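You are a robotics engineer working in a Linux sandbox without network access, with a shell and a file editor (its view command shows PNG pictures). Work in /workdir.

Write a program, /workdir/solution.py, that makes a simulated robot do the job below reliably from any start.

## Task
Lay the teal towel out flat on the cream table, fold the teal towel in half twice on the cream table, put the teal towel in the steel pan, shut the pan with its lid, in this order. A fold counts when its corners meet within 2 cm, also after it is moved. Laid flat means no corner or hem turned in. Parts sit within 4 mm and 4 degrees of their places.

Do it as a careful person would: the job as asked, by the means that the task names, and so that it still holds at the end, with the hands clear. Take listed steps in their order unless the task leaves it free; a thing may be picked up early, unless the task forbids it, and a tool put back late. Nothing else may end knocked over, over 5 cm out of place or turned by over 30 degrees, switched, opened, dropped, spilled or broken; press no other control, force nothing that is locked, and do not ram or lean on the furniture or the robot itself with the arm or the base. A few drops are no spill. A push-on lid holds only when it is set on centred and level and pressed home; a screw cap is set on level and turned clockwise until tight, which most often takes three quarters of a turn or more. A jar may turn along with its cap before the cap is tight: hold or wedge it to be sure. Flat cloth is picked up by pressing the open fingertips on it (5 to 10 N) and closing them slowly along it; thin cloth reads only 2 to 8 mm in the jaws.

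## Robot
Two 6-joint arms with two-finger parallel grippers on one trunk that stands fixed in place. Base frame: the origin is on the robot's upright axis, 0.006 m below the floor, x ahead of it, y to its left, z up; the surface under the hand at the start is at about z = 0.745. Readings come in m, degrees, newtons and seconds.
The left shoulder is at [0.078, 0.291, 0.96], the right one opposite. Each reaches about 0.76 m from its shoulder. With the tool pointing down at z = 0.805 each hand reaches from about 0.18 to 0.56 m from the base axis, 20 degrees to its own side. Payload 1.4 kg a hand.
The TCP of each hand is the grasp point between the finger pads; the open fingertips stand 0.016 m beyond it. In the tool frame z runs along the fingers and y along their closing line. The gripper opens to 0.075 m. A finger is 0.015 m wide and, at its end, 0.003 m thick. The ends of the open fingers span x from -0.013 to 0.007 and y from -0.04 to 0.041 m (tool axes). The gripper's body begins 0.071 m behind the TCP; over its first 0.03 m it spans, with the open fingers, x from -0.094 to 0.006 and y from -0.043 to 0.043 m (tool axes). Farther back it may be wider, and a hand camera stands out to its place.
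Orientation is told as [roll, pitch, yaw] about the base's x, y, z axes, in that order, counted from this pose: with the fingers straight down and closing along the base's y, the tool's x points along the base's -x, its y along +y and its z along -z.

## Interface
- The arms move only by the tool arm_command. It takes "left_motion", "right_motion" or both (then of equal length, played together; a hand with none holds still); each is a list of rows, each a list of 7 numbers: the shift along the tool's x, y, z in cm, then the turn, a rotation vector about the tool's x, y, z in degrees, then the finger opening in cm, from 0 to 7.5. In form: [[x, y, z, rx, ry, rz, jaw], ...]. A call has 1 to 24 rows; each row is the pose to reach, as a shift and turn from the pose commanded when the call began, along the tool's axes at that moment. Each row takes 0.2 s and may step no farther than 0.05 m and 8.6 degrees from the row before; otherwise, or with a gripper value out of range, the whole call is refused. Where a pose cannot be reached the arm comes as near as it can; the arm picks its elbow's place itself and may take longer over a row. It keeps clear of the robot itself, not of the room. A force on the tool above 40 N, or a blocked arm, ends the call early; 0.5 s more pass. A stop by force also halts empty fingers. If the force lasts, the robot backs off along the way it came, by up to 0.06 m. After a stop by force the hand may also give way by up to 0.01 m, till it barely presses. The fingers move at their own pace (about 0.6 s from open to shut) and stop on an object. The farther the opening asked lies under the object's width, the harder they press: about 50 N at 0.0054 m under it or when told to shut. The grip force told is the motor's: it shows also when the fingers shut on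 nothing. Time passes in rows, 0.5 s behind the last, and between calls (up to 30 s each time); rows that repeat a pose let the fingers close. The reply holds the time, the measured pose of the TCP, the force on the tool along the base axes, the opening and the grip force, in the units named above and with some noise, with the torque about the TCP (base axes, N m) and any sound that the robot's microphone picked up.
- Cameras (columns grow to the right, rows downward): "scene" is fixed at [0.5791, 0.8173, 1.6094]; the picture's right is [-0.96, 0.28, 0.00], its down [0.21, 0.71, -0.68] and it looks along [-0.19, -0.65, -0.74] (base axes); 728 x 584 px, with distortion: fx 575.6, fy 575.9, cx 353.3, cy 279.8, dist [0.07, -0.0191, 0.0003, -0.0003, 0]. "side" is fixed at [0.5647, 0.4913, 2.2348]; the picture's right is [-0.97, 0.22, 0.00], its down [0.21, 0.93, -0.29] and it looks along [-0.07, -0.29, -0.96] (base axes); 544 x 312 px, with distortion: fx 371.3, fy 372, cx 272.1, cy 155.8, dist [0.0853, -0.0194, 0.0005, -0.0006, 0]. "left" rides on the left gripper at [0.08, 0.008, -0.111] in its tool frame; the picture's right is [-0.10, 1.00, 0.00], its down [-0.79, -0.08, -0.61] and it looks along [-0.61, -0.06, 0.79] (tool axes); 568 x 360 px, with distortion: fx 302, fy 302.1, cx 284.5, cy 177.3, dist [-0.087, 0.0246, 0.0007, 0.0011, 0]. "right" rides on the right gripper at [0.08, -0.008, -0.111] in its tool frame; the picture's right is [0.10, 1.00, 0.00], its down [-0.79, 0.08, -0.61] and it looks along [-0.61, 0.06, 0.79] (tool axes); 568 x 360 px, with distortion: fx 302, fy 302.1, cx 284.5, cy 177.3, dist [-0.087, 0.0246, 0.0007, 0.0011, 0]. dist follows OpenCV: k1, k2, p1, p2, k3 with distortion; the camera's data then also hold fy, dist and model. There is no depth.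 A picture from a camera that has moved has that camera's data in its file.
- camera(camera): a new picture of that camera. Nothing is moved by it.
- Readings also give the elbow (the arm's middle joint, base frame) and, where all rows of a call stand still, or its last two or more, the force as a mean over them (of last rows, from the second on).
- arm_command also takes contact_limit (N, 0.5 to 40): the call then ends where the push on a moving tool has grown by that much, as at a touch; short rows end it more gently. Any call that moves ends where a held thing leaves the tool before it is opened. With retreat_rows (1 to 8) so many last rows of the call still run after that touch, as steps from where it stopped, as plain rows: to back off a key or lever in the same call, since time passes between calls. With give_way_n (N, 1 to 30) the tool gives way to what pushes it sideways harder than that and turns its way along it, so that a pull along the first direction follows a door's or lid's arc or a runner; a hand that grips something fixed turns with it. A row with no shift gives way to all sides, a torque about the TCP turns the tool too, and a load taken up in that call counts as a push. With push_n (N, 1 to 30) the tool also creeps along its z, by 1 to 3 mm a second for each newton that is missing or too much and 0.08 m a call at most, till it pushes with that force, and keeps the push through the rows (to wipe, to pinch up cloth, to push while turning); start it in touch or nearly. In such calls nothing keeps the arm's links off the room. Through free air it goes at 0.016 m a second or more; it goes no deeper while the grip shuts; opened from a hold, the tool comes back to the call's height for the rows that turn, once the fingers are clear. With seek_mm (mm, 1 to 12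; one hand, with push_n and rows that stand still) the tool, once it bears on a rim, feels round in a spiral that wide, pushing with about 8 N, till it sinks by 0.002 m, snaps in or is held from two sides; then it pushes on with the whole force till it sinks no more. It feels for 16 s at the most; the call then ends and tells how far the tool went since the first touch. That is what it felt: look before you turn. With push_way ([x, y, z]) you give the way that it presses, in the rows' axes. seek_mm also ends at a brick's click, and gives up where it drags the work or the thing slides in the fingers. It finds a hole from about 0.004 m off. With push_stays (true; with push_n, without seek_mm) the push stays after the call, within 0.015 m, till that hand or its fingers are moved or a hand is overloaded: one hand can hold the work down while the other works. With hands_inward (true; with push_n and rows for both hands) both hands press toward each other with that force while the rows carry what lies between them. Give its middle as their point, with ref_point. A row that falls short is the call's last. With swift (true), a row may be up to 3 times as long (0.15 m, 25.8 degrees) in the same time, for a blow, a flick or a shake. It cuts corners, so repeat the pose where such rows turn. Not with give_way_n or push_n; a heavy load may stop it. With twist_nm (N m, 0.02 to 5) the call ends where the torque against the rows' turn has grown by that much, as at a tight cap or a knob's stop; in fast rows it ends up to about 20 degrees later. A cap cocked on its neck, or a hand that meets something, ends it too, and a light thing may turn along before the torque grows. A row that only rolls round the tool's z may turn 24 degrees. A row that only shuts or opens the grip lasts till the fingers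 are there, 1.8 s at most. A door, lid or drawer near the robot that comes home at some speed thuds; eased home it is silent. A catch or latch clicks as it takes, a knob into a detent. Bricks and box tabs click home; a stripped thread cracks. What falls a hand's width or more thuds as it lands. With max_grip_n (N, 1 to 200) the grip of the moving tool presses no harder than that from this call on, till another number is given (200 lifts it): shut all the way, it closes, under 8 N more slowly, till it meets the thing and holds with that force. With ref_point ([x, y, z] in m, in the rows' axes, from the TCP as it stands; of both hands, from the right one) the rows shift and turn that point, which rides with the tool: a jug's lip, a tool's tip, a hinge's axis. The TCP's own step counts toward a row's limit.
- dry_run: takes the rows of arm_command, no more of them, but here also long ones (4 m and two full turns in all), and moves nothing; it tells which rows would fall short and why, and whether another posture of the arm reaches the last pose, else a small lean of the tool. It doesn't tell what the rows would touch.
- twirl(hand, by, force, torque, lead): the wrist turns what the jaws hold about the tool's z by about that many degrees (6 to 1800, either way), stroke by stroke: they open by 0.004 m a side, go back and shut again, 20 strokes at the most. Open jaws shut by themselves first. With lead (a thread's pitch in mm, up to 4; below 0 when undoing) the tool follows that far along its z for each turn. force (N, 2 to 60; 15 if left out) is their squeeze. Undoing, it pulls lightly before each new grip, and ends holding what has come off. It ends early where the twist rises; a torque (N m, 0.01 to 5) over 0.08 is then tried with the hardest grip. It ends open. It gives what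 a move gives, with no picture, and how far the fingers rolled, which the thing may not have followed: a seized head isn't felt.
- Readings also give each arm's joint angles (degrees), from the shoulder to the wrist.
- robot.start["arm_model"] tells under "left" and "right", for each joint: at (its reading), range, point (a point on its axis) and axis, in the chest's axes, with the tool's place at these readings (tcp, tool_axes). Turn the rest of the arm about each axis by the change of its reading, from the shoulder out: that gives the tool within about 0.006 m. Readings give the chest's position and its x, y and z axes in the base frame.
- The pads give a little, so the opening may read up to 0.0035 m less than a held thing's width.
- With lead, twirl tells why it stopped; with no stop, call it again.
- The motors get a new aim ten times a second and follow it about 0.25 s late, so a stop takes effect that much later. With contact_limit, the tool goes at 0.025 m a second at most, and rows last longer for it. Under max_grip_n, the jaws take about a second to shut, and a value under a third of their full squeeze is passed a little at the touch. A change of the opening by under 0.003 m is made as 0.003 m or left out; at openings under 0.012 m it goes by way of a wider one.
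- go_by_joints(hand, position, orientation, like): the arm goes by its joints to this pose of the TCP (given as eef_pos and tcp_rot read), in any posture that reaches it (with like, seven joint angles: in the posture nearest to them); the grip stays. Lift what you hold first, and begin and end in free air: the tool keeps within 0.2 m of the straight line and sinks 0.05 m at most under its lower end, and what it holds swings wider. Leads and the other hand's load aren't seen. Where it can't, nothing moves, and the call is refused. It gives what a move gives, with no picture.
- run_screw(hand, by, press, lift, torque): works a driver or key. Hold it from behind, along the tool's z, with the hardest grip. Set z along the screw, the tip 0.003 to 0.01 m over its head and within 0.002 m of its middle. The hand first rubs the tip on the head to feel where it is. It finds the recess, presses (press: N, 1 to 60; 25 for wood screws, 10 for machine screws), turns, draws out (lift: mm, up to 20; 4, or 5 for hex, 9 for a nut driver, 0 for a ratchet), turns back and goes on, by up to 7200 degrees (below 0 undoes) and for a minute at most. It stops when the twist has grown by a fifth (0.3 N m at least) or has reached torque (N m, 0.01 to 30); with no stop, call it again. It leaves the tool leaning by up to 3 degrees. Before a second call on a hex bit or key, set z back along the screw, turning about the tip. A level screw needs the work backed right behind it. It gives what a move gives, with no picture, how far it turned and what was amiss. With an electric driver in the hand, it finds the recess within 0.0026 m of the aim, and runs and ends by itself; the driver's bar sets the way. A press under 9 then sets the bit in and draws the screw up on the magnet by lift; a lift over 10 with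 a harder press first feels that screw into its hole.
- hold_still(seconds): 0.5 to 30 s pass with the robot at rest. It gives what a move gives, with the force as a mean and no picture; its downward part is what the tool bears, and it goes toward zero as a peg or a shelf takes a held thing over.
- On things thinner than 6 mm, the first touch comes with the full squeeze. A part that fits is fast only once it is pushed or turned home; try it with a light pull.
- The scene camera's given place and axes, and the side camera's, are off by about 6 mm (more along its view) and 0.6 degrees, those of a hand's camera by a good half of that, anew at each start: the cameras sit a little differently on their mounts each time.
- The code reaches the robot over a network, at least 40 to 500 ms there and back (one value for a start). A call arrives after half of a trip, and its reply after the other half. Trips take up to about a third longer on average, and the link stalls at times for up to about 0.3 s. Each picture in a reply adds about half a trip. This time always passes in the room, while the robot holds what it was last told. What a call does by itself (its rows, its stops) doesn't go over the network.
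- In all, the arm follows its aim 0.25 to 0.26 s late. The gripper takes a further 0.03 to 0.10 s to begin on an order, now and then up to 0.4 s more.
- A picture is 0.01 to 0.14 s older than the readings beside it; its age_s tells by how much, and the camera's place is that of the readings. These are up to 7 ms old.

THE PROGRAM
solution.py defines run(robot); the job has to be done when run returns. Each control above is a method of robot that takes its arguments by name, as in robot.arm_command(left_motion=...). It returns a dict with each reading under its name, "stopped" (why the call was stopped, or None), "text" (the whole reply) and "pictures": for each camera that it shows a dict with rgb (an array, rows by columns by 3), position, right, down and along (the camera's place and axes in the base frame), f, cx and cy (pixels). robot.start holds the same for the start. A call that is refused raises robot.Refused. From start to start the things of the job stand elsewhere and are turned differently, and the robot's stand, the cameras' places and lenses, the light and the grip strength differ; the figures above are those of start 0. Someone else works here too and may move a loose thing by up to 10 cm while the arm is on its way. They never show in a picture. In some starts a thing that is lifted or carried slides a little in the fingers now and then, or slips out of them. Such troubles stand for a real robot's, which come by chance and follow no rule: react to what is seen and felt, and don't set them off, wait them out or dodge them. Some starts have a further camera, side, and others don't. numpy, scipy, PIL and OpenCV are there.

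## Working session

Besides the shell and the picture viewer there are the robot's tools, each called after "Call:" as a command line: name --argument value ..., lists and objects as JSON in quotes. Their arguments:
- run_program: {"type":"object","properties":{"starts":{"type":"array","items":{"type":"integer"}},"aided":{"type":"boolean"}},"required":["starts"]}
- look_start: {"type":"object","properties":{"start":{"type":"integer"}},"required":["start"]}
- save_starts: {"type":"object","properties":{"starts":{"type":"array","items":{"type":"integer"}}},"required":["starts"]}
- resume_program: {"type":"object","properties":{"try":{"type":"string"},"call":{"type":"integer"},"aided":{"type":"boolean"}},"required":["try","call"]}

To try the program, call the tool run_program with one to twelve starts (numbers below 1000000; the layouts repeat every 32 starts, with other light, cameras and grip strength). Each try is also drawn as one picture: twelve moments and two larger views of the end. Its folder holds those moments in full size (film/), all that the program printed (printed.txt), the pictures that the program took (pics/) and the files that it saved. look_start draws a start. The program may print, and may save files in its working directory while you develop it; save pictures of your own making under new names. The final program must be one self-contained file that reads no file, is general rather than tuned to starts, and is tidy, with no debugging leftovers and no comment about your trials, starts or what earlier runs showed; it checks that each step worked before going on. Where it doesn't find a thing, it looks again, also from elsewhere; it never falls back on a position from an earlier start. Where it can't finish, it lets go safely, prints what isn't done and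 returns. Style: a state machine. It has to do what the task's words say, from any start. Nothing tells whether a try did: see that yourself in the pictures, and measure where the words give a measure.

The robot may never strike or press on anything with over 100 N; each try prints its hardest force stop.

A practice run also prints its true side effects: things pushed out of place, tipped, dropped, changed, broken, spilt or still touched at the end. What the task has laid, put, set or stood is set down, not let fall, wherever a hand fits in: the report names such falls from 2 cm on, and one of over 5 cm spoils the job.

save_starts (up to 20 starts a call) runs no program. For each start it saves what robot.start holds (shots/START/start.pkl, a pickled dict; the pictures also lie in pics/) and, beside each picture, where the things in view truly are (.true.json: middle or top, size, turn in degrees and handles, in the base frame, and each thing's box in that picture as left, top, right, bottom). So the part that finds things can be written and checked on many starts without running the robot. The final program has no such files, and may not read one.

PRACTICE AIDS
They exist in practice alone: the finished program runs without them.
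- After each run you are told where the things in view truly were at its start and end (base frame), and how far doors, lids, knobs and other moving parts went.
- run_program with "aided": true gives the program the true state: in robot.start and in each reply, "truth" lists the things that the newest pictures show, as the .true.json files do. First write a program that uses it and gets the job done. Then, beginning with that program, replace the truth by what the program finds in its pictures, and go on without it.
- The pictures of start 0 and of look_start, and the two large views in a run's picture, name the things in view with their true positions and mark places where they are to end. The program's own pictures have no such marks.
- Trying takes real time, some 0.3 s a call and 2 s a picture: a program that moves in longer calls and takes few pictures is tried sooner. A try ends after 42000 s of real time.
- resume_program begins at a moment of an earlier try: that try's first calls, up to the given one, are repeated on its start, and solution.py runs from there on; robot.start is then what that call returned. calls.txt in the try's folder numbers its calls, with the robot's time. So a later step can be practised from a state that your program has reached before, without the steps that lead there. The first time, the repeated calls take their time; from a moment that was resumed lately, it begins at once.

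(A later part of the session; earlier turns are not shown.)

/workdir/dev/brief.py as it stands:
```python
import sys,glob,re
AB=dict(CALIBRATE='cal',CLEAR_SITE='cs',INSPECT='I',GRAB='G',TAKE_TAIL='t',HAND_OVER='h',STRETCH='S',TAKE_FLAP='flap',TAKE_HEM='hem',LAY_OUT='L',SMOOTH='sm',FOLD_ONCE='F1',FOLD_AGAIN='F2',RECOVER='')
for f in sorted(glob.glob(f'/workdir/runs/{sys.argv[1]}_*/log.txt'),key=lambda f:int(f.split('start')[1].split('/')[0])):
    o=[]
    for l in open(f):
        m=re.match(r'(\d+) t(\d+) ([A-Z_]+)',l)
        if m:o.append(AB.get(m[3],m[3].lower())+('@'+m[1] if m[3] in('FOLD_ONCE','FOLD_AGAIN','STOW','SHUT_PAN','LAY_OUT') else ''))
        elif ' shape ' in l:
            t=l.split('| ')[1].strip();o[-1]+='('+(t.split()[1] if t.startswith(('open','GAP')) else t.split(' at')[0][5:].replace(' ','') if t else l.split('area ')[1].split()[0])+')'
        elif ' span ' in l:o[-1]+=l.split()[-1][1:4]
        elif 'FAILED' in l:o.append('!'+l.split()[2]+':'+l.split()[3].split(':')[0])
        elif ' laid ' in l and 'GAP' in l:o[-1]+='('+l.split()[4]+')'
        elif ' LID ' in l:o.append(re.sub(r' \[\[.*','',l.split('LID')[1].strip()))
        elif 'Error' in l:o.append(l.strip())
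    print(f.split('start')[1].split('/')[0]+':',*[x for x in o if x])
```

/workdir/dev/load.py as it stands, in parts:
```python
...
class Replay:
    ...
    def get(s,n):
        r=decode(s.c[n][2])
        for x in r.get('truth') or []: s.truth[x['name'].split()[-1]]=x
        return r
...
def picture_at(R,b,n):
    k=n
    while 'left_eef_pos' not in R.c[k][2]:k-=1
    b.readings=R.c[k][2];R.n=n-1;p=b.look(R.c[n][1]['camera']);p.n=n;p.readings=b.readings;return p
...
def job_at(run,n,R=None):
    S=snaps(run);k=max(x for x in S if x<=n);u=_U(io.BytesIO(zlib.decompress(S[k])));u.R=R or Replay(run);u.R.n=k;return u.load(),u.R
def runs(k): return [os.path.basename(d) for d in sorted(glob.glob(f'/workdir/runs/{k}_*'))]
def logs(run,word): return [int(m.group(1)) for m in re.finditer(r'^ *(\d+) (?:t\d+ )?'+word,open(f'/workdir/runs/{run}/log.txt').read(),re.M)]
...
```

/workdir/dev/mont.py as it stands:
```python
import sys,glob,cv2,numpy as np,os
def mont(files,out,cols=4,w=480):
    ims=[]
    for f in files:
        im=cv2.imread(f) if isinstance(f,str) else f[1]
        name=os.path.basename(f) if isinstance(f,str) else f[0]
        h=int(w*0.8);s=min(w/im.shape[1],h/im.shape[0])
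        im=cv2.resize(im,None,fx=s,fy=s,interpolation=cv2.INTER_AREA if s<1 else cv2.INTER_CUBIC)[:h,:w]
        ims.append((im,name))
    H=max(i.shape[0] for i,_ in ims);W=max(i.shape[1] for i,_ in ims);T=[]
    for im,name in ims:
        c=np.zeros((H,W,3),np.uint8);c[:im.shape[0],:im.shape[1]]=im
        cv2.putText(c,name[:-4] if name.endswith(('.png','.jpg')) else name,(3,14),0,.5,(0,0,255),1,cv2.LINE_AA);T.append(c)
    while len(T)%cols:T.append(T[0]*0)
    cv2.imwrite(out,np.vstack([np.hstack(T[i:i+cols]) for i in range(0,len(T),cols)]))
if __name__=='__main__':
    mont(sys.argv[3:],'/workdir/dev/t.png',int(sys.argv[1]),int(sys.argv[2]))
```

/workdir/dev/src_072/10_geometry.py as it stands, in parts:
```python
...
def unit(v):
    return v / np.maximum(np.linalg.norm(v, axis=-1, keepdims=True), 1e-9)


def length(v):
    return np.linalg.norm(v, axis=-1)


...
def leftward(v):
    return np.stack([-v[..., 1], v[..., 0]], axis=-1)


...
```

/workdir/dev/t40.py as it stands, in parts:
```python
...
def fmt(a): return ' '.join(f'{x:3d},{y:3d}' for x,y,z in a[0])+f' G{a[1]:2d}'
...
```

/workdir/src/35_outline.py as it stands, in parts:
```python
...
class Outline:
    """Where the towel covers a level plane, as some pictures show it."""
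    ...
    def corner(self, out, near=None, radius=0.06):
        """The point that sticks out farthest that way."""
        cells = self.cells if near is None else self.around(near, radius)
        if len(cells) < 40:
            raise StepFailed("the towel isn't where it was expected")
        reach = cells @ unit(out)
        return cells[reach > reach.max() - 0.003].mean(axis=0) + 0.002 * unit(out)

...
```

Call:
run_program --starts '[0,2,6,8,12,13,14,16,21,24,27,31]' --aided true

```text
start 0: the program ran to its end; ended at 1641 s after 829 calls; force stops 0; side effects: face towel is still touched; picture: runs/074_start0/film.png
truly, at the start (base frame, m): teal towel middle [0.449, 0.132, 0.768], its own corners [[0.499, 0.223, 0.75], [0.488, 0.058, 0.748], [0.531, 0.117, 0.781], [0.306, 0.186, 0.748]], 26% lying open; cream table top [0.546, 0.077, 0.745], turned -91.0 degrees; steel pan top [0.512, -0.255, 0.749], turned 117.0 degrees; steel pan middle [0.512, -0.255, 0.775], turned 117.0 degrees; clear pan lid middle [0.457, 0.4, 0.765], turned -9.0 degrees
truly, at the end (base frame, m): teal towel middle [0.449, 0.251, 0.79], its own corners [[0.352, 0.379, 0.837], [0.426, 0.068, 0.758], [0.421, 0.08, 0.759], [0.366, 0.389, 0.849]], 28% lying open; cream table top [0.546, 0.077, 0.745], turned -91.0 degrees; steel pan top [0.512, -0.255, 0.749], turned 117.0 degrees; steel pan middle [0.512, -0.255, 0.775], turned 117.0 degrees; clear pan lid middle [0.373, 0.589, 0.765], turned 90.0 degrees

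start 2: the program ran to its end; ended at 1618 s after 939 calls; force stops 1, the hardest at 48 N; side effects: face towel is still touched; picture: runs/074_start2/film.png
truly, at the start (base frame, m): teal towel middle [0.397, 0.07, 0.757], its own corners [[0.495, 0.107, 0.74], [0.384, -0.011, 0.738], [0.442, 0.024, 0.786], [0.316, 0.199, 0.739]], 26% lying open; cream table top [0.478, 0.038, 0.736], turned -87.0 degrees; steel pan top [0.319, -0.289, 0.74], turned -176.0 degrees; steel pan middle [0.319, -0.289, 0.766], turned -176.0 degrees; clear pan lid middle [0.394, 0.478, 0.756], turned 11.0 degrees
truly, at the end (base frame, m): teal towel middle [0.42, -0.004, 0.763], its own corners [[0.375, 0.241, 0.767], [0.44, -0.071, 0.739], [0.358, -0.186, 0.823], [0.43, 0.083, 0.739]], 39% lying open; cream table top [0.478, 0.038, 0.736], turned -87.0 degrees; steel pan top [0.319, -0.289, 0.74], turned -176.0 degrees; steel pan middle [0.319, -0.289, 0.766], turned -176.0 degrees; clear pan lid middle [0.398, 0.556, 0.756], turned 93.0 degrees

start 6: the program ran to its end; ended at 1628 s after 966 calls; force stops 0; side effects: face towel is still touched; picture: runs/074_start6/film.png
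truly, at the start (base frame, m): teal towel middle [0.446, 0.102, 0.765], its own corners [[0.538, 0.165, 0.749], [0.473, 0.026, 0.755], [0.47, 0.082, 0.807], [0.335, 0.195, 0.746]], 26% lying open; cream table top [0.537, 0.115, 0.743], turned -87.0 degrees; steel pan top [0.464, -0.326, 0.747], turned 12.0 degrees; steel pan middle [0.464, -0.326, 0.773], turned 12.0 degrees; clear pan lid middle [0.502, 0.563, 0.763], turned -61.0 degrees
truly, at the end (base frame, m): teal towel middle [0.417, 0.149, 0.777], its own corners [[0.363, 0.36, 0.888], [0.43, 0.098, 0.746], [0.37, -0.043, 0.749], [0.437, 0.249, 0.75]], 37% lying open; cream table top [0.537, 0.115, 0.743], turned -87.0 degrees; steel pan top [0.464, -0.326, 0.747], turned 12.0 degrees; steel pan middle [0.464, -0.326, 0.773], turned 12.0 degrees; clear pan lid middle [0.366, 0.603, 0.763], turned -83.0 degrees

start 8: the program ran to its end; ended at 1618 s after 938 calls; force stops 0; side effects: face towel is still touched; picture: runs/074_start8/film.png
truly, at the start (base frame, m): teal towel middle [0.359, 0.004, 0.754], its own corners [[0.449, 0.057, 0.735], [0.354, -0.08, 0.734], [0.424, -0.041, 0.757], [0.253, 0.111, 0.734]], 25% lying open; cream table top [0.524, 0.01, 0.731], turned -84.0 degrees; steel pan top [0.532, -0.296, 0.735], turned 1.0 degrees; steel pan middle [0.532, -0.296, 0.761], turned 1.0 degrees; clear pan lid middle [0.536, 0.352, 0.751], turned 111.0 degrees
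truly, at the end (base frame, m): teal towel middle [0.36, -0.05, 0.75], its own corners [[0.366, 0.134, 0.736], [0.297, -0.131, 0.734], [0.414, -0.203, 0.782], [0.403, 0.116, 0.753]], 30% lying open; cream table top [0.524, 0.01, 0.731], turned -84.0 degrees; steel pan top [0.532, -0.296, 0.735], turned 1.0 degrees; steel pan middle [0.532, -0.296, 0.761], turned 1.0 degrees; clear pan lid middle [0.401, 0.514, 0.751], turned 96.0 degrees

start 12: the program ran to its end; ended at 1633 s after 1022 calls; force stops 0; side effects: none; picture: runs/074_start12/film.png
truly, at the start (base frame, m): teal towel middle [0.359, 0.009, 0.757], its own corners [[0.448, 0.074, 0.743], [0.373, -0.072, 0.739], [0.388, -0.008, 0.803], [0.244, 0.102, 0.739]], 28% lying open; cream table top [0.509, 0.016, 0.736], turned -89.0 degrees; steel pan top [0.5, -0.321, 0.74], turned -63.0 degrees; steel pan middle [0.5, -0.321, 0.766], turned -63.0 degrees; clear pan lid middle [0.411, 0.368, 0.756], turned 151.0 degrees
truly, at the end (base frame, m): teal towel middle [0.396, 0.104, 0.743], its own corners [[0.463, 0.327, 0.745], [0.462, -0.117, 0.744], [0.452, -0.12, 0.739], [0.464, 0.323, 0.739]], 52% lying open; cream table top [0.509, 0.016, 0.736], turned -89.0 degrees; steel pan top [0.5, -0.321, 0.74], turned -63.0 degrees; steel pan middle [0.5, -0.321, 0.766], turned -63.0 degrees; clear pan lid middle [0.415, 0.512, 0.756], turned 92.0 degrees

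start 13: the program ran to its end; ended at 1637 s after 948 calls; force stops 1, the hardest at 40 N; side effects: none; picture: runs/074_start13/film.png
truly, at the start (base frame, m): teal towel middle [0.403, -0.096, 0.769], its own corners [[0.509, -0.074, 0.752], [0.396, -0.17, 0.757], [0.444, -0.146, 0.795], [0.339, 0.039, 0.749]], 26% lying open; cream table top [0.46, -0.186, 0.746], turned -103.0 degrees; steel pan top [0.393, -0.519, 0.75], turned 102.0 degrees; steel pan middle [0.393, -0.519, 0.776], turned 102.0 degrees; clear pan lid middle [0.473, 0.18, 0.766], turned -21.0 degrees
truly, at the end (base frame, m): teal towel middle [0.401, -0.21, 0.758], its own corners [[0.47, -0.107, 0.755], [0.475, -0.099, 0.766], [0.468, -0.121, 0.771], [0.466, -0.107, 0.749]], 27% lying open; cream table top [0.46, -0.186, 0.746], turned -103.0 degrees; steel pan top [0.393, -0.519, 0.75], turned 102.0 degrees; steel pan middle [0.393, -0.519, 0.776], turned 102.0 degrees; clear pan lid middle [0.402, 0.364, 0.766], turned 69.0 degrees

start 14: the program ran to its end; ended at 1606 s after 977 calls; force stops 0; side effects: face towel is still touched; picture: runs/074_start14/film.png
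truly, at the start (base frame, m): teal towel middle [0.532, 0.026, 0.765], its own corners [[0.613, 0.097, 0.749], [0.549, -0.054, 0.746], [0.578, 0.008, 0.802], [0.413, 0.112, 0.746]], 26% lying open; cream table top [0.637, 0.024, 0.743], turned -87.0 degrees; steel pan top [0.669, -0.333, 0.747], turned 59.0 degrees; steel pan middle [0.669, -0.333, 0.773], turned 59.0 degrees; clear pan lid middle [0.563, 0.357, 0.763], turned -147.0 degrees
truly, at the end (base frame, m): teal towel middle [0.358, 0.082, 1.004], its own corners [[0.358, 0.16, 0.864], [0.331, -0.18, 1.016], [0.354, -0.01, 0.854], [0.345, 0.368, 1.054]], 16% lying open; cream table top [0.637, 0.024, 0.743], turned -87.0 degrees; steel pan top [0.669, -0.333, 0.747], turned 59.0 degrees; steel pan middle [0.669, -0.333, 0.773], turned 59.0 degrees; clear pan lid middle [0.433, 0.51, 0.763], turned -87.0 degrees

start 16: the program ran to its end; ended at 1606 s after 1007 calls; force stops 1, the hardest at 40 N; side effects: face towel is still touched; picture: runs/074_start16/film.png
truly, at the start (base frame, m): teal towel middle [0.424, -0.037, 0.768], its own corners [[0.522, -0.009, 0.749], [0.395, -0.115, 0.747], [0.477, -0.102, 0.764], [0.356, 0.097, 0.748]], 25% lying open; cream table top [0.504, -0.022, 0.745], turned -89.0 degrees; steel pan top [0.384, -0.343, 0.749], turned 87.0 degrees; steel pan middle [0.384, -0.343, 0.775], turned 87.0 degrees; clear pan lid middle [0.496, 0.428, 0.765], turned -89.0 degrees
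truly, at the end (base frame, m): teal towel middle [0.598, 0.008, 1.007], its own corners [[0.579, 0.226, 1.037], [0.616, 0.079, 0.886], [0.55, -0.167, 0.856], [0.583, 0.015, 0.951]], 15% lying open; cream table top [0.504, -0.022, 0.745], turned -89.0 degrees; steel pan top [0.384, -0.343, 0.749], turned 87.0 degrees; steel pan middle [0.384, -0.343, 0.775], turned 87.0 degrees; clear pan lid middle [0.371, 0.481, 0.765], turned -88.0 degrees

start 21: the program ran to its end; ended at 1604 s after 929 calls; force stops 0; side effects: face towel is still touched; picture: runs/074_start21/film.png
truly, at the start (base frame, m): teal towel middle [0.498, 0.032, 0.767], its own corners [[0.586, 0.095, 0.75], [0.508, -0.049, 0.748], [0.543, 0.01, 0.804], [0.388, 0.129, 0.748]], 26% lying open; cream table top [0.602, 0.02, 0.745], turned -93.0 degrees; steel pan top [0.546, -0.378, 0.749], turned 118.0 degrees; steel pan middle [0.546, -0.378, 0.775], turned 118.0 degrees; clear pan lid middle [0.534, 0.382, 0.765], turned 104.0 degrees
truly, at the end (base frame, m): teal towel middle [0.332, 0.083, 1.016], its own corners [[0.316, 0.233, 0.932], [0.322, -0.152, 1.033], [0.335, -0.122, 1.037], [0.306, 0.288, 0.912]], 18% lying open; cream table top [0.602, 0.02, 0.745], turned -93.0 degrees; steel pan top [0.546, -0.378, 0.749], turned 118.0 degrees; steel pan middle [0.546, -0.378, 0.775], turned 118.0 degrees; clear pan lid middle [0.444, 0.525, 0.765], turned 89.0 degrees

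start 24: the program ran to its end; ended at 1666 s after 909 calls; force stops 2, the hardest at 40 N; side effects: face towel is still touched; picture: runs/074_start24/film.png
truly, at the start (base frame, m): teal towel middle [0.437, -0.075, 0.753], its own corners [[0.529, -0.014, 0.739], [0.459, -0.146, 0.744], [0.478, -0.098, 0.775], [0.329, 0.025, 0.735]], 27% lying open; cream table top [0.542, -0.101, 0.732], turned -96.0 degrees; steel pan top [0.54, -0.413, 0.736], turned 85.0 degrees; steel pan middle [0.54, -0.413, 0.762], turned 85.0 degrees; clear pan lid middle [0.543, 0.237, 0.752], turned 129.0 degrees
truly, at the end (base frame, m): teal towel middle [0.42, -0.026, 0.745], its own corners [[0.37, 0.107, 0.735], [0.302, -0.203, 0.735], [0.345, -0.223, 0.735], [0.384, 0.055, 0.735]], 34% lying open; cream table top [0.542, -0.101, 0.732], turned -96.0 degrees; steel pan top [0.54, -0.413, 0.736], turned 85.0 degrees; steel pan middle [0.54, -0.413, 0.762], turned 85.0 degrees; clear pan lid middle [0.411, 0.394, 0.752], turned 84.0 degrees

start 27: the program ran to its end; ended at 1633 s after 973 calls; force stops 0; side effects: none; picture: runs/074_start27/film.png
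truly, at the start (base frame, m): teal towel middle [0.54, 0.102, 0.754], its own corners [[0.628, 0.17, 0.739], [0.554, 0.024, 0.736], [0.562, 0.088, 0.799], [0.425, 0.194, 0.736]], 29% lying open; cream table top [0.622, 0.024, 0.733], turned -99.0 degrees; steel pan top [0.422, -0.379, 0.737], turned 180.0 degrees; steel pan middle [0.422, -0.379, 0.763], turned 180.0 degrees; clear pan lid middle [0.605, 0.461, 0.753], turned 82.0 degrees
truly, at the end (base frame, m): teal towel middle [0.447, 0.072, 0.74], its own corners [[0.489, -0.155, 0.736], [0.532, 0.289, 0.736], [0.523, 0.29, 0.742], [0.497, -0.155, 0.741]], 51% lying open; cream table top [0.622, 0.024, 0.733], turned -99.0 degrees; steel pan top [0.422, -0.379, 0.737], turned 180.0 degrees; steel pan middle [0.422, -0.379, 0.763], turned 180.0 degrees; clear pan lid middle [0.516, 0.523, 0.753], turned 82.0 degrees

start 31: the program ran to its end; ended at 1610 s after 793 calls; force stops 2, the hardest at 40 N; side effects: face towel is still touched; picture: runs/074_start31/film.png
truly, at the start (base frame, m): teal towel middle [0.463, -0.028, 0.762], its own corners [[0.561, 0.025, 0.745], [0.481, -0.107, 0.751], [0.488, -0.05, 0.802], [0.362, 0.075, 0.742]], 27% lying open; cream table top [0.491, -0.037, 0.739], turned -93.0 degrees; steel pan top [0.441, -0.39, 0.743], turned 159.0 degrees; steel pan middle [0.441, -0.39, 0.769], turned 159.0 degrees; clear pan lid middle [0.499, 0.315, 0.759], turned 145.0 degrees
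truly, at the end (base frame, m): teal towel middle [0.437, -0.004, 0.769], its own corners [[0.342, 0.174, 0.743], [0.508, -0.112, 0.747], [0.365, -0.182, 0.847], [0.345, 0.088, 0.742]], 32% lying open; steel pan top [0.441, -0.39, 0.743], turned 159.0 degrees; steel pan middle [0.441, -0.39, 0.769], turned 159.0 degrees; clear pan lid middle [0.34, 0.449, 0.759], turned 93.0 degrees
```

```bash
cd /workdir; python3 dev/brief.py 074; cat dev/t40.py | head -20
```

```text
0: cal cs cs I(0.26) G t t S.48 flap L@165.35 I(0.92) sm I(0.95) hem L@226.37 I(0.99) F1@241 I([-12,-4,3][-1,-5,6]) F2@279 I(0.35) G t t S.45 h t S.48 flap L@475.38 I(0.98) sm I(1.0) hem !522:reaching_pose cs I(0.4) G t t S.52 flap L@637.38 I(1.0) F1@653 I([0,3,6][10,2,4]) F2@690 I(0.33) G t t S.38 h t
2: cal cs cs I(0.26) G t !97:reaching_pose cs I(0.39) G t t S.52 flap L@212.39 I(0.84) hem L@253.38 I(1.0) sm I(1.0) F1@279 I([-2,0,7][-2,1,5]) F2@316 I(17) stow@343 I(23) G t t S !488:guide cs I(0.37) G t t S.51 flap L@617.38 I(1.0) F1@634 I([-7,1,6][-11,2,4]) F2@671 I(15) stow@698 I(0.24) G t !857:reaching_pose cs I(0.35) G t t
6: cal cs cs I(0.26) G t t S.48 flap L@165.36 I(0.95) sm I(1.0) F1@190 I([-15,2,5][-9,-2,6]) F2@228 I(28) stow@254 I(23) G t t S.41 h t S.50 flap L@460.34 I(0.97) sm I(1.0) hem L@524.37 I(0.99) sm I(1.0) F1@549 I([-2,2,6][0,3,5]) F2@587 I(0.34) G t t S.45 h t S.49 flap L@771.37 I(0.99) F1@787 I([-16,-4,5][8,-5,4]) G t S.42 h t S.44 h t S.42 h t
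8: cal cs cs I(0.25) G t S.42 h t S.48 flap L@155.37 I(0.95) sm I(1.0) hem L@220 !221:guide cs I(0.28) G t t S.46 flap L@331.38 I(0.4) G t t S.38 h t S.41 h t S.44 h t S.44 cs I(0.27) G t t S.51 flap L@643.38 I(1.0) F1@659 I([-3,3,5][-22,5,5]) F2@696 !710:take_end I([-3,3,5][-20,-2,14]) F2@722 I(28) G t t S.51 flap L@843.37 I(1.0) F1@859 I([1,-4,5][5,-4,11]) G t
12: cal cs cs I(0.28) G t t S.51 flap L@150.39 I(1.0) F1@169 I([-8,-2,6][-3,2,6]) F2@204 I(0.34) G t t S.45 h t S.44 h t S.39 h t S.45 cs I(0.26) G t t S.47 flap L@528.37 I(1.0) sm I(1.0) F1@558 I([2,3,9][8,0,8]) F2@594 I(0.34) G t t S.48 flap L@736.36 I(0.99) F1@753 I([-13,-1,6][-2,1,6]) F2@789 I(26) stow@816 I(23) G t t S.51 flap L@962.38 I(0.99) sm I(1.0) F1@992
13: cal cs cs I(0.26) G t t S.49 flap L@149.38 I(0.93) sm I(0.99) hem L@218.38 I(1.0) sm I(1.0) F1@248 I([-1,-1,6][8,2,6]) G t S.48 flap L@365.38 I(0.92) sm I(0.96) hem L@420.39 I(1.0) F1@439 I([12,1,4][-6,5,2]) F2@476 I(21) stow@509 !575:cycle I(30) G t t S.45 h t S.51 flap L@732.38 I(1.0) F1@753 I([5,3,5][6,3,6]) G t S.50 flap L@869.38 I(1.0) F1@887 I([4,-1,6][3,1,7]) F2@925
14: cal cs cs I(0.26) G t t S.48 flap L@170.38 I(1.0) F1@188 I([2,0,6][0,0,6]) F2@224 I(0.35) G t t !294:guide cs I(0.32) G t t !366:guide cs I(0.31) G t t S.49 flap L@500.39 I(0.73) hem L@540.36 I(0.82) hem L@577.38 I(1.0) sm I(1.0) G t t S.51 flap L@722.37 I(0.95) sm I(1.0) hem L@771.37 I(1.0) sm I(1.0) hem L@825.38 I(1.0) sm I(1.0) G t t S.39 h t S.48
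16: cal cs !43:grasp cs cs I(0.25) G t t S.48 flap L@167.35 I(0.94) sm I(0.98) hem L@215.38 I(1.0) F1@231 I([6,-2,5][4,1,6]) F2@267 I(42) G t t S !371:guide cs I(0.29) G t t S.51 flap L@497.37 I(1.0) F1@513 I([4,-3,5][-2,-3,6]) F2@549 I(0.35) G t t S.51 flap L@681.37 I(1.0) F1@697 I([-3,0,6][-17,-2,17]) F2@734 I(15) stow@762 I(34) G t t S.46 flap L@1004.30 !1007:lay_out
21: cal cs cs I(0.26) G t t S.46 flap L@150.37 I(1.0) sm I(1.0) F1@176 I([11,3,4][5,4,6]) F2@212 !226:take_end I([11,3,4][6,2,5]) F2@238 I(21) stow@265 I(25) G t t !365:guide cs I(0.27) G t t S.41 h t S.41 h !497:guide cs I(0.29) G t t S.45 h t S.47 flap L@647.38 I(0.98) sm I(1.0) hem L@712.37 I(0.98) sm I(1.0) F1@737 I([-13,3,6][-12,4,8]) F2@774 I(0.34) G t t S.40 h t S.40
24: cal cs cs I(0.27) G t t S.48 flap L@173.36 I(1.0) F1@188 I([8,3,4][-6,3,5]) F2@223 I(0.36) G t S.44 h t S.51 flap L@356.38 I(1.0) F1@373 I([7,0,6][0,0,6]) F2@408 I(12) stow@434 I(0.25) G t S.51 flap L@540.39 I(1.0) F1@557 I([-5,5,4][9,1,5]) F2@592 I(0.34) G t t S.39 h t S.52 flap L@748.39 I(1.0) F1@765 I([5,0,5][-6,-4,4]) F2@801 I(33) stow@829 I(40) G t
27: cal cs cs I(0.29) G t t S.50 flap L@152.36 I(0.96) sm I(1.0) F1@177 I([6,5,3][2,1,8]) F2@214 I(23) stow@240 I(34) G t t S.42 h t S.41 h t S.40 h t S.41 cs I([0,0,0][36,-14,10]) G t t S.46 flap L@654.34 I(0.93) sm I(0.97) hem L@736.38 I(1.0) sm I(1.0) F1@762 I([-8,5,8][9,5,6]) F2@799 I(0.33) G t t S.52 flap L@926.38 I(1.0) F1@943
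31: cal cs cs I(0.27) G t t S.36 h t S.41 h t S.41 h t S.47 flap L@243.38 I(0.97) sm I(1.0) hem L@307.38 I(0.99) sm I(1.0) F1@333 I([5,5,3][2,4,6]) F2@369 I(20) stow@397 I(0.23) G t t S.50 flap !526:corner cs I(0.38) G t S.52 flap L@614.37 I(1.0) sm I(1.0) F1@640 I([7,3,5][2,1,6]) F2@675 !689:take_end I([7,3,5][1,1,6]) F2@701 I(37) G t t
import json,glob,sys,numpy as np
rows=[]
for r in sys.argv[1:]:
  for f in sorted(glob.glob(f'/workdir/runs/{r}_start*/log.txt')):
    s=f.split('/')[-2].split('start')[1]
    k=0
    for l in open(f):
        if l.startswith('CLOSE'): k=0
        if l.startswith('CYCLE'):
            d=json.loads(l[6:]);d['s']=s;d['k']=k;k+=1;rows.append(d)
def fmt(a): return ' '.join(f'{x:3d},{y:3d}' for x,y,z in a[0])+f' G{a[1]:2d}'
if __name__=='__main__':
  for d in rows:
    print(f"{d['s']:>2} {d['k']} {'R' if d['real'] else ' '} f{d['fc']*1000:.0f} d{d['depth']*1000:.0f} l{d['lat']*1000:2.0f} c{d['comb']} {d['take']:2d}/{d['put']:2d} o{d['op']:4.1f} |{fmt(d['before'])}| H{d['hang'][1]:2d} D{d['down'][1]:2d} |{fmt(d['after'])}")
```

```bash
cd /workdir; cat > dev/t52.py <<'E'
import sys,glob,re
R=[]
for r in sys.argv[1:]:
  for f in sorted(glob.glob(f'/workdir/runs/{r}_*/log.txt')):
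    s=f.split('start')[1].split('/')[0];L=open(f).read().split('\n')
    for i,l in enumerate(L):
        if re.match(r'\d+ t\d+ FOLD_AGAIN',l):
            o=[];t=''
            for m in L[i+1:i+14]:
                if ' tilts ' in m:t=m.split('tilts')[1].strip()
                elif 'held2' in m:o.append(m.split('held2')[1].replace(' ','').replace('[[',' ').replace('],[',' ').replace(']]',''))
                elif ' fold2 ' in m:x=m.split();o.append(f"{x[2][0]}{x[3]},{x[4]} y{x[6][:-1]} d{x[8]} o{float(x[-1])*1000:.1f}")
                elif 'FAILED' in m:o.append('!'+m.split()[3])
                elif ' shape ' in m:o.append(' '.join(m.split('| ')[1].split()[:2]));break
            R.append((t,f"{s:>2}@{l.split()[0]} "+' | '.join(o)))
for t,x in sorted(R,key=lambda r:r[0]):print(t.replace(' ',''),x)
E
python3 dev/t52.py 074
```

```text
(14,28) 12@789 o4.4 30,-28,-4 33,-5,11 | l6,-40 y127 d27 o4.4 | o4.4 23,-31,5 37,-5,14 | GAP 26
(14,28) 13@925 o3.7 25,28,-8 40,12,5 | r6,-40 y-128 d14 o3.7 | o3.7 31,10,-21 46,0,5
(14,28) 24@801 o4.1 24,-22,-10 40,-3,3 | l20,-35 y21 d17 o4.1 | o4.1 29,-8,-10 39,2,-5 | GAP 33
(14,28) 27@214 o3.9 28,-11,-15 30,14,-11 | l20,-40 y68 d10 o3.7 | o3.7 30,-6,-11 35,10,-15 | GAP 23
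(14,28) 31@675 !take_end:1455 | gaps [7,
(14,28)  6@228 o4.9 34,-24,-2 28,-7,7 | l6,-40 y145 d26 o4.9 | o4.6 42,-8,-2 32,-1,14 | GAP 28
(14,28)  8@696 !take_end:1455 | gaps [-3,
(14,42)  0@279 o4.0 36,-25,-1 44,-9,4 | l6,-40 y122 d9 o2.4 | o2.4 103,-112,-140 47,1,-8 | open 0.35
(14,42) 13@476 o4.3 32,9,-4 44,5,-2 | r6,-40 y-116 d11 o4.2 | o4.0 30,8,-1 48,0,-3 | GAP 21
(14,42) 16@267 o4.4 38,-17,-11 27,-24,-4 | l12,-40 y103 d26 o4.3 | o4.2 45,-11,-14 43,-6,-19 | GAP 42
(14,42) 16@549 o3.5 36,-22,0 46,-3,5 | l6,-40 y129 d10 o2.6 | o2.5 116,-102,-130 49,7,-3 | open 0.35
(14,42) 16@734 o3.7 40,-20,-4 32,3,13 | l6,-40 y124 d10 o3.6 | o3.5 40,-13,12 35,0,11 | GAP 15
(14,42)  2@316 o3.8 31,-16,-10 38,-4,1 | l12,-40 y114 d9 o3.8 | o3.8 39,6,-17 36,17,-7 | GAP 17
(14,42) 21@212 !take_end:1455 | gaps [11,
(14,42) 24@408 o4.6 35,-10,0 38,1,4 | l20,-35 y22 d15 o4.3 | o4.6 38,0,-4 37,6,-1 | GAP 12
(14,42) 24@592 o4.1 33,-22,-12 36,-9,-4 | l20,-35 y32 d9 o2.9 | o2.9 86,-117,-148 37,7,-15 | open 0.34
(14,42) 31@369 o3.5 24,-17,-14 32,-15,-6 | l12,-40 y103 d12 o3.5 | o3.5 22,-11,1 42,14,-4 | GAP 20
(14,42) 31@701 o5.5 26,-34,-3 49,-3,14 | l12,-40 y103 d24 o5.5 | o5.5 29,-34,-7 53,7,9 | GAP 37
(14,42)  8@722 o6.0 43,-21,-4 32,1,28 | l12,-40 y88 d22 o6.0 | o6.2 49,-17,-5 32,0,27 | GAP 28
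(28,42)  0@690 o3.6 35,-23,2 42,-5,15 | l6,-40 y123 d6 o2.4 | o2.4 119,-120,-148 44,2,4 | open 0.33
(28,42) 12@204 o3.4 43,-20,0 43,-1,11 | l6,-40 y130 d7 o2.7 | o2.7 123,-98,-128 44,6,-6 | open 0.34
(28,42) 12@594 o3.4 35,-13,-3 40,-2,13 | l6,-40 y127 d11 o2.4 | o2.4 144,-96,-134 41,4,6 | open 0.34
(28,42) 14@224 o3.2 32,-14,-13 36,-1,-6 | l20,-30 y73 d4 o2.7 | o2.7 89,-140,-144 40,1,-12 | open 0.35
(28,42)  2@671 o3.2 38,-32,-6 37,-3,10 | l6,-40 y147 d9 o3.2 | o3.2 43,-9,3 38,4,6 | GAP 15
(28,42) 21@238 o5.7 21,-26,3 41,-15,14 | l12,-40 y113 d21 o5.7 | o5.7 23,-28,-2 49,5,9 | GAP 21
(28,42) 21@774 o3.6 38,-22,2 35,1,13 | l6,-40 y139 d8 o2.7 | o2.7 125,-119,-144 36,-1,7 | open 0.34
(28,42) 24@223 o3.8 24,-26,-15 35,-9,-8 | l20,-35 y21 d12 o2.9 | o2.9 83,-117,-144 38,3,-18 | open 0.36
(28,42) 27@799 o3.7 37,-20,-16 40,-6,-4 | l20,-35 y51 d10 o2.8 | o2.5 85,-134,-159 41,6,-4 | open 0.33
(28,42)  6@587 o3.8 38,-4,-8 40,1,1 | l12,-40 y115 d6 o2.7 | o2.7 102,-119,-156 40,9,-1 | open 0.34
```

```bash
cd /workdir; for r in 074 066; do echo == $r; for f in runs/${r}_*/log.txt; do s=${f#*start}; s=${s%%/*}; awk -v s=$s '/ fold2 /{f=$0; sub(/.*fold2/,"",f)} / shape .*GAP/ && f{g=$0; sub(/.*GAP/,"",g); sub(/ at .*/,"",g); gsub(/, /,",",g); gsub(/, /,",",f); print s,$1,f,"|",g; f=""} / shape /{ if(f){gsub(/, /,",",f); if(r=="066")print s,$1,f,"| lost"}; f=""}' r=$r $f; done; done | sed 's/depth /d/;s/aside /a/;s/open 0.00/o/'
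```

```text
== 074
12 816  left 6 -40 [462,127] d27 a44 o44 |  26 [[3,-9,2],[-6,-5,8],[3,-4,17],[1,17,23]]
13 509  right 6 -40 [462,-116] d11 a37 o42 |  21 [[-2,2,6],[-8,7,9],[11,-2,17],[-1,-7,20]]
16 293  left 12 -40 [463,103] d26 a44 o43 |  42 [[-8,-10,3],[-1,-10,8],[5,-8,18],[4,30,22]]
16 762  left 6 -40 [460,124] d10 a42 o36 |  15 [[-1,-4,2],[-3,-2,8],[-3,-3,14],[5,10,19]]
2 343  left 12 -40 [457,114] d9 a37 o38 |  17 [[-1,-5,2],[-2,-3,7],[0,-4,13],[4,11,18]]
2 698  left 6 -40 [457,147] d9 a42 o32 |  15 [[0,0,2],[-6,1,7],[0,-7,13],[5,7,19]]
21 265  left 12 -40 [481,113] d21 a42 o57 |  21 [[-11,-5,4],[0,-2,7],[7,-1,14],[4,9,24]]
24 434  left 20 -35 [457,22] d15 a41 o43 |  12 [[-5,-2,3],[3,-2,8],[1,-3,15],[2,8,22]]
24 829  left 20 -35 [459,21] d17 a23 o41 |  33 [[-5,-9,4],[-10,-13,8],[12,4,11],[3,18,25]]
27 240  left 20 -40 [512,68] d10 a31 o37 |  23 [[-9,-7,4],[-2,-3,7],[7,0,11],[5,11,26]]
31 397  left 12 -40 [454,103] d12 a29 o35 |  20 [[-8,-6,2],[-3,-2,6],[9,-2,14],[1,12,21]]
31 729  left 12 -40 [459,103] d24 a30 o55 |  37 [[11,-3,2],[-18,-5,2],[-10,-3,6],[15,12,16]]
6 254  left 6 -40 [463,145] d26 a48 o49 |  28 [[7,-9,4],[-7,-6,9],[-2,-4,19],[2,19,25]]
8 748  left 12 -40 [466,88] d22 a45 o6 |  28 [[4,1,4],[1,6,9],[-13,-12,16],[10,4,28]]
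== 066
0 294  0 0.13 d15 a42 o4 |  19 [[-11,-4,2],[1,-1,3],[8,-3,11],[3,7,19]]
0 541  0 0.135 d15 a47 o4 |  12 [[-2,1,2],[3,1,8],[1,-6,14],[-2,6,22]]
0 755  0 0.135 d12 a28 o4 |  18 [[-1,-2,2],[-4,-1,8],[5,-8,15],[-1,10,26]]
1 241  0 0.175 d14 a45 o39 |  17 [[-6,-4,1],[4,-2,5],[2,-5,14],[0,12,21]]
1 466  0 0.175 d30 a33 open 0.0133 |  18 [[3,-5,2],[1,-3,7],[-2,-4,16],[-2,13,25]]
1 767  0 0.18 d13 a32 o41 |  21 [[7,2,1],[5,-1,7],[2,-8,12],[-13,7,19]]
1 989  0 0.175 d19 a29 o44 |  22 [[6,2,2],[1,-4,6],[4,-6,11],[-12,9,19]]
16 374  0 0.25 d12 a42 o39 |  19 [[-11,-1,2],[0,-2,8],[8,-5,14],[4,8,22]]
16 964  0 0.25 d25 a47 open 0.0131 | lost
17 296  0 0.21 d23 a47 open 0.0138 | lost
17 472  0 0.205 d29 a30 o45 |  32 [[-7,-9,2],[-2,-8,7],[6,-4,24],[3,21,24]]
17 800  0 0.215 d13 a50 o4 |  16 [[5,-1,2],[3,-2,9],[0,-6,18],[-7,8,22]]
18 233  5 0.335 d16 a33 o37 |  36 [[-12,-8,2],[7,-3,8],[-7,-8,8],[12,18,16]]
18 412  5 0.34 d16 a30 o36 |  53 [[-13,-13,3],[-2,-9,5],[16,31,14],[0,-8,15]]
18 744  5 0.335 d13 a44 o37 |  26 [[-4,-7,2],[0,-4,7],[-4,-5,13],[9,15,19]]
2 376  0 0.175 d11 a35 o38 |  18 [[7,4,2],[2,1,7],[1,-8,12],[-11,5,19]]
2 737  0 0.18 d15 a36 o38 |  23 [[5,-1,3],[5,-4,9],[2,-7,15],[-10,13,20]]
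2 985  0 0.18 d14 a50 o26 | lost
22 232  0 0.255 d28 a41 o5 |  14 [[2,-2,3],[2,-2,8],[-2,-5,20],[-3,9,24]]
22 523  0 0.25 d14 a27 o4 |  18 [[-8,-3,3],[-2,-2,9],[3,-4,15],[7,9,18]]
22 869  0 0.25 d17 a30 o26 | lost
24 231  0 0.29 d14 a43 o38 |  14 [[-2,-4,3],[-1,-4,8],[3,-4,13],[1,10,21]]
24 639  0 0.295 d13 a44 o43 |  13 [[0,-2,3],[1,-3,8],[3,-3,15],[-3,8,22]]
26 306  0 0.29 d24 a48 o46 |  32 [[8,-4,3],[-3,-10,3],[-2,-6,14],[-5,22,35]]
26 580  0 0.29 d13 a40 o42 |  30 [[-16,-3,3],[-3,-1,7],[9,-5,11],[11,11,19]]
26 814  0 0.295 d17 a30 o38 |  24 [[1,1,3],[7,-2,9],[2,-10,17],[-9,11,20]]
3 286  0 0.17 d15 a29 o42 |  15 [[-9,-4,1],[5,1,2],[3,-5,11],[2,6,22]]
3 513  0 0.17 d14 a46 o4 |  17 [[2,-1,1],[4,-1,6],[-4,-7,14],[-2,10,19]]
3 837  0 0.175 d14 a31 o42 |  18 [[2,1,1],[0,1,7],[0,-9,11],[-3,9,25]]
7 341  0 0.31 d17 a44 o41 |  25 [[-5,-8,1],[2,-5,6],[4,-4,12],[0,16,21]]
7 840  0 0.32 d13 a32 o41 |  19 [[3,-2,1],[4,-1,7],[1,-7,14],[-8,10,20]]
```

```bash
cd /workdir; cat > dev/t53.py <<'E'
import sys
__name__='x';exec(open('/workdir/dev/t40.py').read())
for d in rows: print(f"{d['s']:>2} {d['n']:3d}{'R' if d['real'] else ' '} f{d['fc']*1000:.0f} t{d['t0']}-{d['t1']} d{d['depth']*1000:.0f} h{d['hang']:3d} E{d['end']} {d['take']}/{d['put']} o{d['ops'][0]:4.1f},{d['ops'][2]:4.1f} |{fmt(d['before'])}|{fmt(d['after'])}")
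E
python3 dev/t53.py 074
```

```text
12 839  f18 t12-28 d38 h-25 E30 20/20 o11.2,10.5 |  4, -5  -4,  0   4,  0   3, 21 G26|  5,  0  -2,  0   2,  0   5, 23 G25
12 859  f26 t12-40 d38 h  0 E30 0/0 o15.0,13.3 |  5,  0  -2,  0   2,  0   5, 23 G25| 13,  4  -3,  0   3,  0   5, 21 G23
13 531  f26 t18-40 d38 h  0 E30 12/12 o 7.5, 7.3 | -3,  1 -10, -4  10,  4  -2, 10 G21| -2, -2  -8, -3   8,  3   0,  5 G17
13 553  f18 t12-28 d28 h  0 E30 0/0 o12.6,11.2 | -2, -2  -8, -3   8,  3   0,  5 G17| -9,  7  -7, -2   7,  2   3,  8 G17
13 575  f18 t12-40 d38 h  0 E30 20/20 o12.6,11.8 | -9,  7  -7, -2   7,  2   3,  8 G17| -6, 27  -8, -1   8,  1   5,  0 G30
16 784  f26 t12-40 d38 h-25 E30 12/12 o12.6,10.9 |  2, -1   0,  0   0,  0   8, 13 G15| -1,  3  -1,  0   1,  0   7,  9 G12
16 805  f18 t12-40 d38 h-25 E15 0/0 o13.2,11.8 | -1,  3  -1,  0   1,  0   7,  9 G12|  7,  8  -3, -3   3,  3   6,  7 G16
16 825  f18 t18-40 d38 h  0 E15 0/0 o 8.3, 7.7 |  7,  8  -3, -3   3,  3   6,  7 G16|  3, 18  -5, -2   5,  2   9, 11 G22
16 848R f18 t12-28 d28 h  0 E20 0/0 o 9.3, 8.6 |  3, 18  -5, -2   5,  2   9, 11 G22| 10, 29  -5, -3   5,  3   8,  6 G34
 2 365  f18 t12-40 d28 h  0 E30 12/12 o10.9, 9.3 |  0, -1  -1,  1   1, -1   5, 14 G17|  0,  2   1, -1  -1,  1   4,  9 G10
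 2 386  f18 t18-28 d38 h  0 E30 0/0 o11.5,11.2 |  0,  2   1, -1  -1,  1   4,  9 G10|  1,  4   3,  0  -3,  0   4, 10 G12
 2 410R f26 t18-40 d28 h  0 E10 0/0 o13.4,13.4 |  1,  4   3,  0  -3,  0   4, 10 G12| -5, -4   1, -5  -1,  5   8, 15 G23
 2 719  f26 t18-40 d38 h  0 E15 12/12 o 9.0, 7.4 |  3,  3  -3,  4   3, -4   9,  9 G15| -3, -3  -5,  2   5, -2  14, 12 G23
 2 741  f26 t18-28 d28 h-25 E30 0/0 o13.8,11.8 | -3, -3  -5,  2   5, -2  14, 12 G23| -7,  0  -4,  0   4,  0  13, 12 G23
 2 762  f18 t12-40 d38 h-25 E15 0/0 o13.1,12.2 | -7,  0  -4,  0   4,  0  13, 12 G23|  1,  6  -4, -1   4,  1  14, 10 G21
 2 784  f18 t12-28 d38 h-25 E30 0/0 o12.5,12.2 |  1,  6  -4, -1   4,  1  14, 10 G21|  2,  8  -6, -2   6,  2  11,  6 G19
 2 803  f26 t18-40 d28 h-25 E30 0/0 o 8.0, 8.0 |  2,  8  -6, -2   6,  2  11,  6 G19|-84, 53  -4, -3   4,  3   8,  6 G103
21 287  f18 t12-28 d28 h  0 E30 20/20 o12.2,10.8 |-15, -3  -4,  0   4,  0   1, 10 G21|-19,  0  -4,  0   4,  0   7,  9 G28
21 308  f26 t18-40 d28 h-25 E30 0/0 o13.2,12.0 |-19,  0  -4,  0   4,  0   7,  9 G28|-18, -1  -2, -1   2,  1   4, 10 G25
24 453  f18 t18-40 d38 h-25 E15 0/0 o 6.4, 5.2 | -7,  0   1,  0  -1, -1   0, 10 G12| 44,197   2,  1  -2, -1   6,  9 G203
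24 851  f26 t12-28 d38 h  0 E30 0/0 o13.3,12.5 | -6, -4 -11, -8  11,  8   3, 22 G33| -3, -2  -9,-10   9, 10   6, 27 G40
27 262  f18 t12-28 d28 h  0 E15 20/20 o10.3, 9.9 |-11, -6  -4, -2   4,  2   2, 13 G23|-22,-14  -7,  5   7, -5   6,  4 G34
31 415  f18 t18-40 d38 h  0 E30 6/6 o16.0, 7.0 |-11, -4  -6,  0   6,  0  -2, 14 G20|-72,195  -9,  1   9, -1   6,  6 G213
 6 274  f26 t18-40 d28 h  0 E30 12/12 o 8.4, 8.0 | 10, -5  -3, -1   3,  1   7, 24 G28|  8,  8   0,  2   0, -2   8, 19 G22
 6 294  f26 t18-28 d38 h-25 E30 0/0 o12.2,11.0 |  8,  8   0,  2   0, -2   8, 19 G22| 17, 11   2,  0  -2,  0  10, 21 G25
 6 318R f26 t12-40 d28 h-25 E10 0/0 o14.1,12.9 | 17, 11   2,  0  -2,  0  10, 21 G25| 12, -6   3, -5  -3,  5  10, 17 G23
```

```bash
cd /workdir; cat > dev/t54.py <<'E'
exec(open('/workdir/dev/load.py').read())
# fold 2: where the lateral and lengthwise errors come from
for k in sys.argv[1:]:
 for run in runs(k):
    L=open(f'/workdir/runs/{run}/log.txt').read();R=None
    for m in re.finditer(r'^ *(\d+) fold2 (.*)depth (\d+) aside (\d+) open (\S+)',L,re.M):
        n,d,a,o=int(m[1]),int(m[3]),int(m[4]),float(m[5])
        if not .0031<o<.006 or d>20 or 'right' in m[2] or a<34: continue
        job,R=job_at(run,n,R);b=job.body;z=job.scene.table_z;n1=min([x for x in logs(run,'INSPECT') if x>n],default=0)
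        if not n1: continue
        T=lambda i:next((np.array(x['own_corners']) for x in R.c[i][2].get('truth') or [] if 'towel' in x['name']),None)
        def tip(i): b.readings=R.c[i][2];return b.tip('left')
        nc=[i for i in range(n-2,n1) if R.c[i][0]=='camera'][-1];nd=[i for i in range(nc+1,n1+1) if R.c[i][2].get('left_opening',1)<.01][-1]
        F=T(n1+1);k4=np.argsort(F[:,2]);F=F[k4];C=T(nc)[k4];D=T(nd)[k4]
        if length(F[:,None,:2]-F[:,:2]).max()>.05: continue
        c=job.shape.corners;out=unit(c[1,1]-c[1,-1]);far=-leftward(out);A=np.c_[far,out]
        tg=Outline([picture_at(R,b,nc)],z+.0075,job.site.p,.65).corner(far-out,C[:2,:2].mean(0),.1)
        g=lambda v:'%3d,%3d'%tuple(np.round(1000*np.asarray(v)[:2]@A))
        print(f"{run[1:3]}_{run[9:]:2} d{d:2d} a{a} L1{g(C[0,:2]-tg)} L2{g(C[1,:2]-tg)} mv{g((F-C)[:2].mean(0))} tip{g(tip(nd)[:2]-tg+far*a/1000-out*d/1000)} z{1000*(tip(nd)[2]-z):.0f} dn{g(D[2]-tip(nd))} {g(D[3]-tip(nd))} fin{g(F[2]-tip(nd))} {g(F[3]-tip(nd))} tg{g(F[2,:2]-tg)} {g(F[3,:2]-tg)}")
E
python3 dev/t54.py 066 074
```

```text
66_0  d15 a42 L1-12, -5 L2 -1, -1 mv  0, -6 tip  1, -3 z24 dn 46,-11  39, -2 fin 47,-21  42,-11 tg  6, -9   1,  1
66_0  d15 a47 L1 -2, -2 L2  1, -1 mv  0, -4 tip  2, -6 z24 dn 43,-11  38, -3 fin 45,-22  42,-10 tg  0,-12  -3,  0
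66_1  d14 a45 L1 -6, -6 L2  4, -4 mv  0, -4 tip  1,  0 z23 dn 44,-13  39, -4 fin 46,-24  43, -8 tg  2,-11   0,  6
66_16 d12 a42 L1 -8, -4 L2  2, -4 mv -2, -7 tip  3, -7 z23 dn 46,-13  31, 17 fin 47,-19  43, -6 tg  8,-14   4, -1
66_17 d13 a50 L1  3, -4 L2  1, -5 mv -1, -4 tip  0, -2 z24 dn 45,-12  35, -1 fin 48,-25  39,-11 tg -3,-14 -11,  0
66_18 d13 a44 L1  0, -6 L2  2, -2 mv  0, -4 tip  0, -8 z22 dn 42,-13  55,  6 fin 43,-14  56,  6 tg -1, -8  12, 12
66_2  d11 a35 L1  3, -1 L2 -3, -3 mv -1, -5 tip -2, -6 z23 dn 30, -6  19, -1 fin 32,-23  20,-10 tg -5,-18 -16, -4
66_2  d15 a36 L1  0,  0 L2  0, -3 mv  0, -4 tip -1, -5 z20 dn 32, -5  23,  4 fin 34,-20  22,  0 tg -3,-10 -15, 10
66_24 d14 a43 L1  2, -7 L2  3, -7 mv -1, -6 tip  1, -9 z25 dn 46,-11  43, -1 fin 48,-19  46, -4 tg  6,-13   4,  1
66_24 d13 a44 L1  2, -5 L2  2, -7 mv  0, -6 tip -1, -3 z26 dn 46,-13  40, -1 fin 49,-22  42,-11 tg  4,-12  -2, -1
66_26 d13 a40 L1-13, -6 L2  1, -4 mv -2, -7 tip  1, -5 z26 dn 47,-13  19, 21 fin 49,-23  51, -7 tg 10,-15  12,  1
66_3  d14 a46 L1  2, -4 L2  4, -4 mv  0, -4 tip -3, -5 z21 dn 43,-13  45, -4 fin 46,-23  48, -6 tg -3,-14  -1,  3
66_7  d17 a44 L1 -5, -5 L2  2, -2 mv -3, -7 tip  1, -5 z23 dn 43,-11  27, 12 fin 44,-20  40,  0 tg  1, -8  -3, 12
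74_16 d10 a42 L1  2, -6 L2  0, -3 mv -1, -5 tip  1, -2 z23 dn 34, -9  37,  0 fin 40,-17  47, -4 tg -1, -9   7,  4
74_2  d 9 a37 L1  2, -1 L2  1,  0 mv -1, -5 tip  1, -1 z27 dn 37,-14  42,  1 fin 38,-15  42,  0 tg  1, -6   6,  8
74_2  d 9 a42 L1  3,  0 L2 -4,  1 mv  0, -3 tip  2, -3 z26 dn 37,-10  42,  2 fin 43,-16  48, -2 tg  3,-10   8,  4
74_24 d15 a41 L1 -6, -6 L2  2, -4 mv  0, -1 tip  3, -1 z26 dn 35,-11  37, -5 fin 38,-21  39,-10 tg  0, -7   1,  4
```

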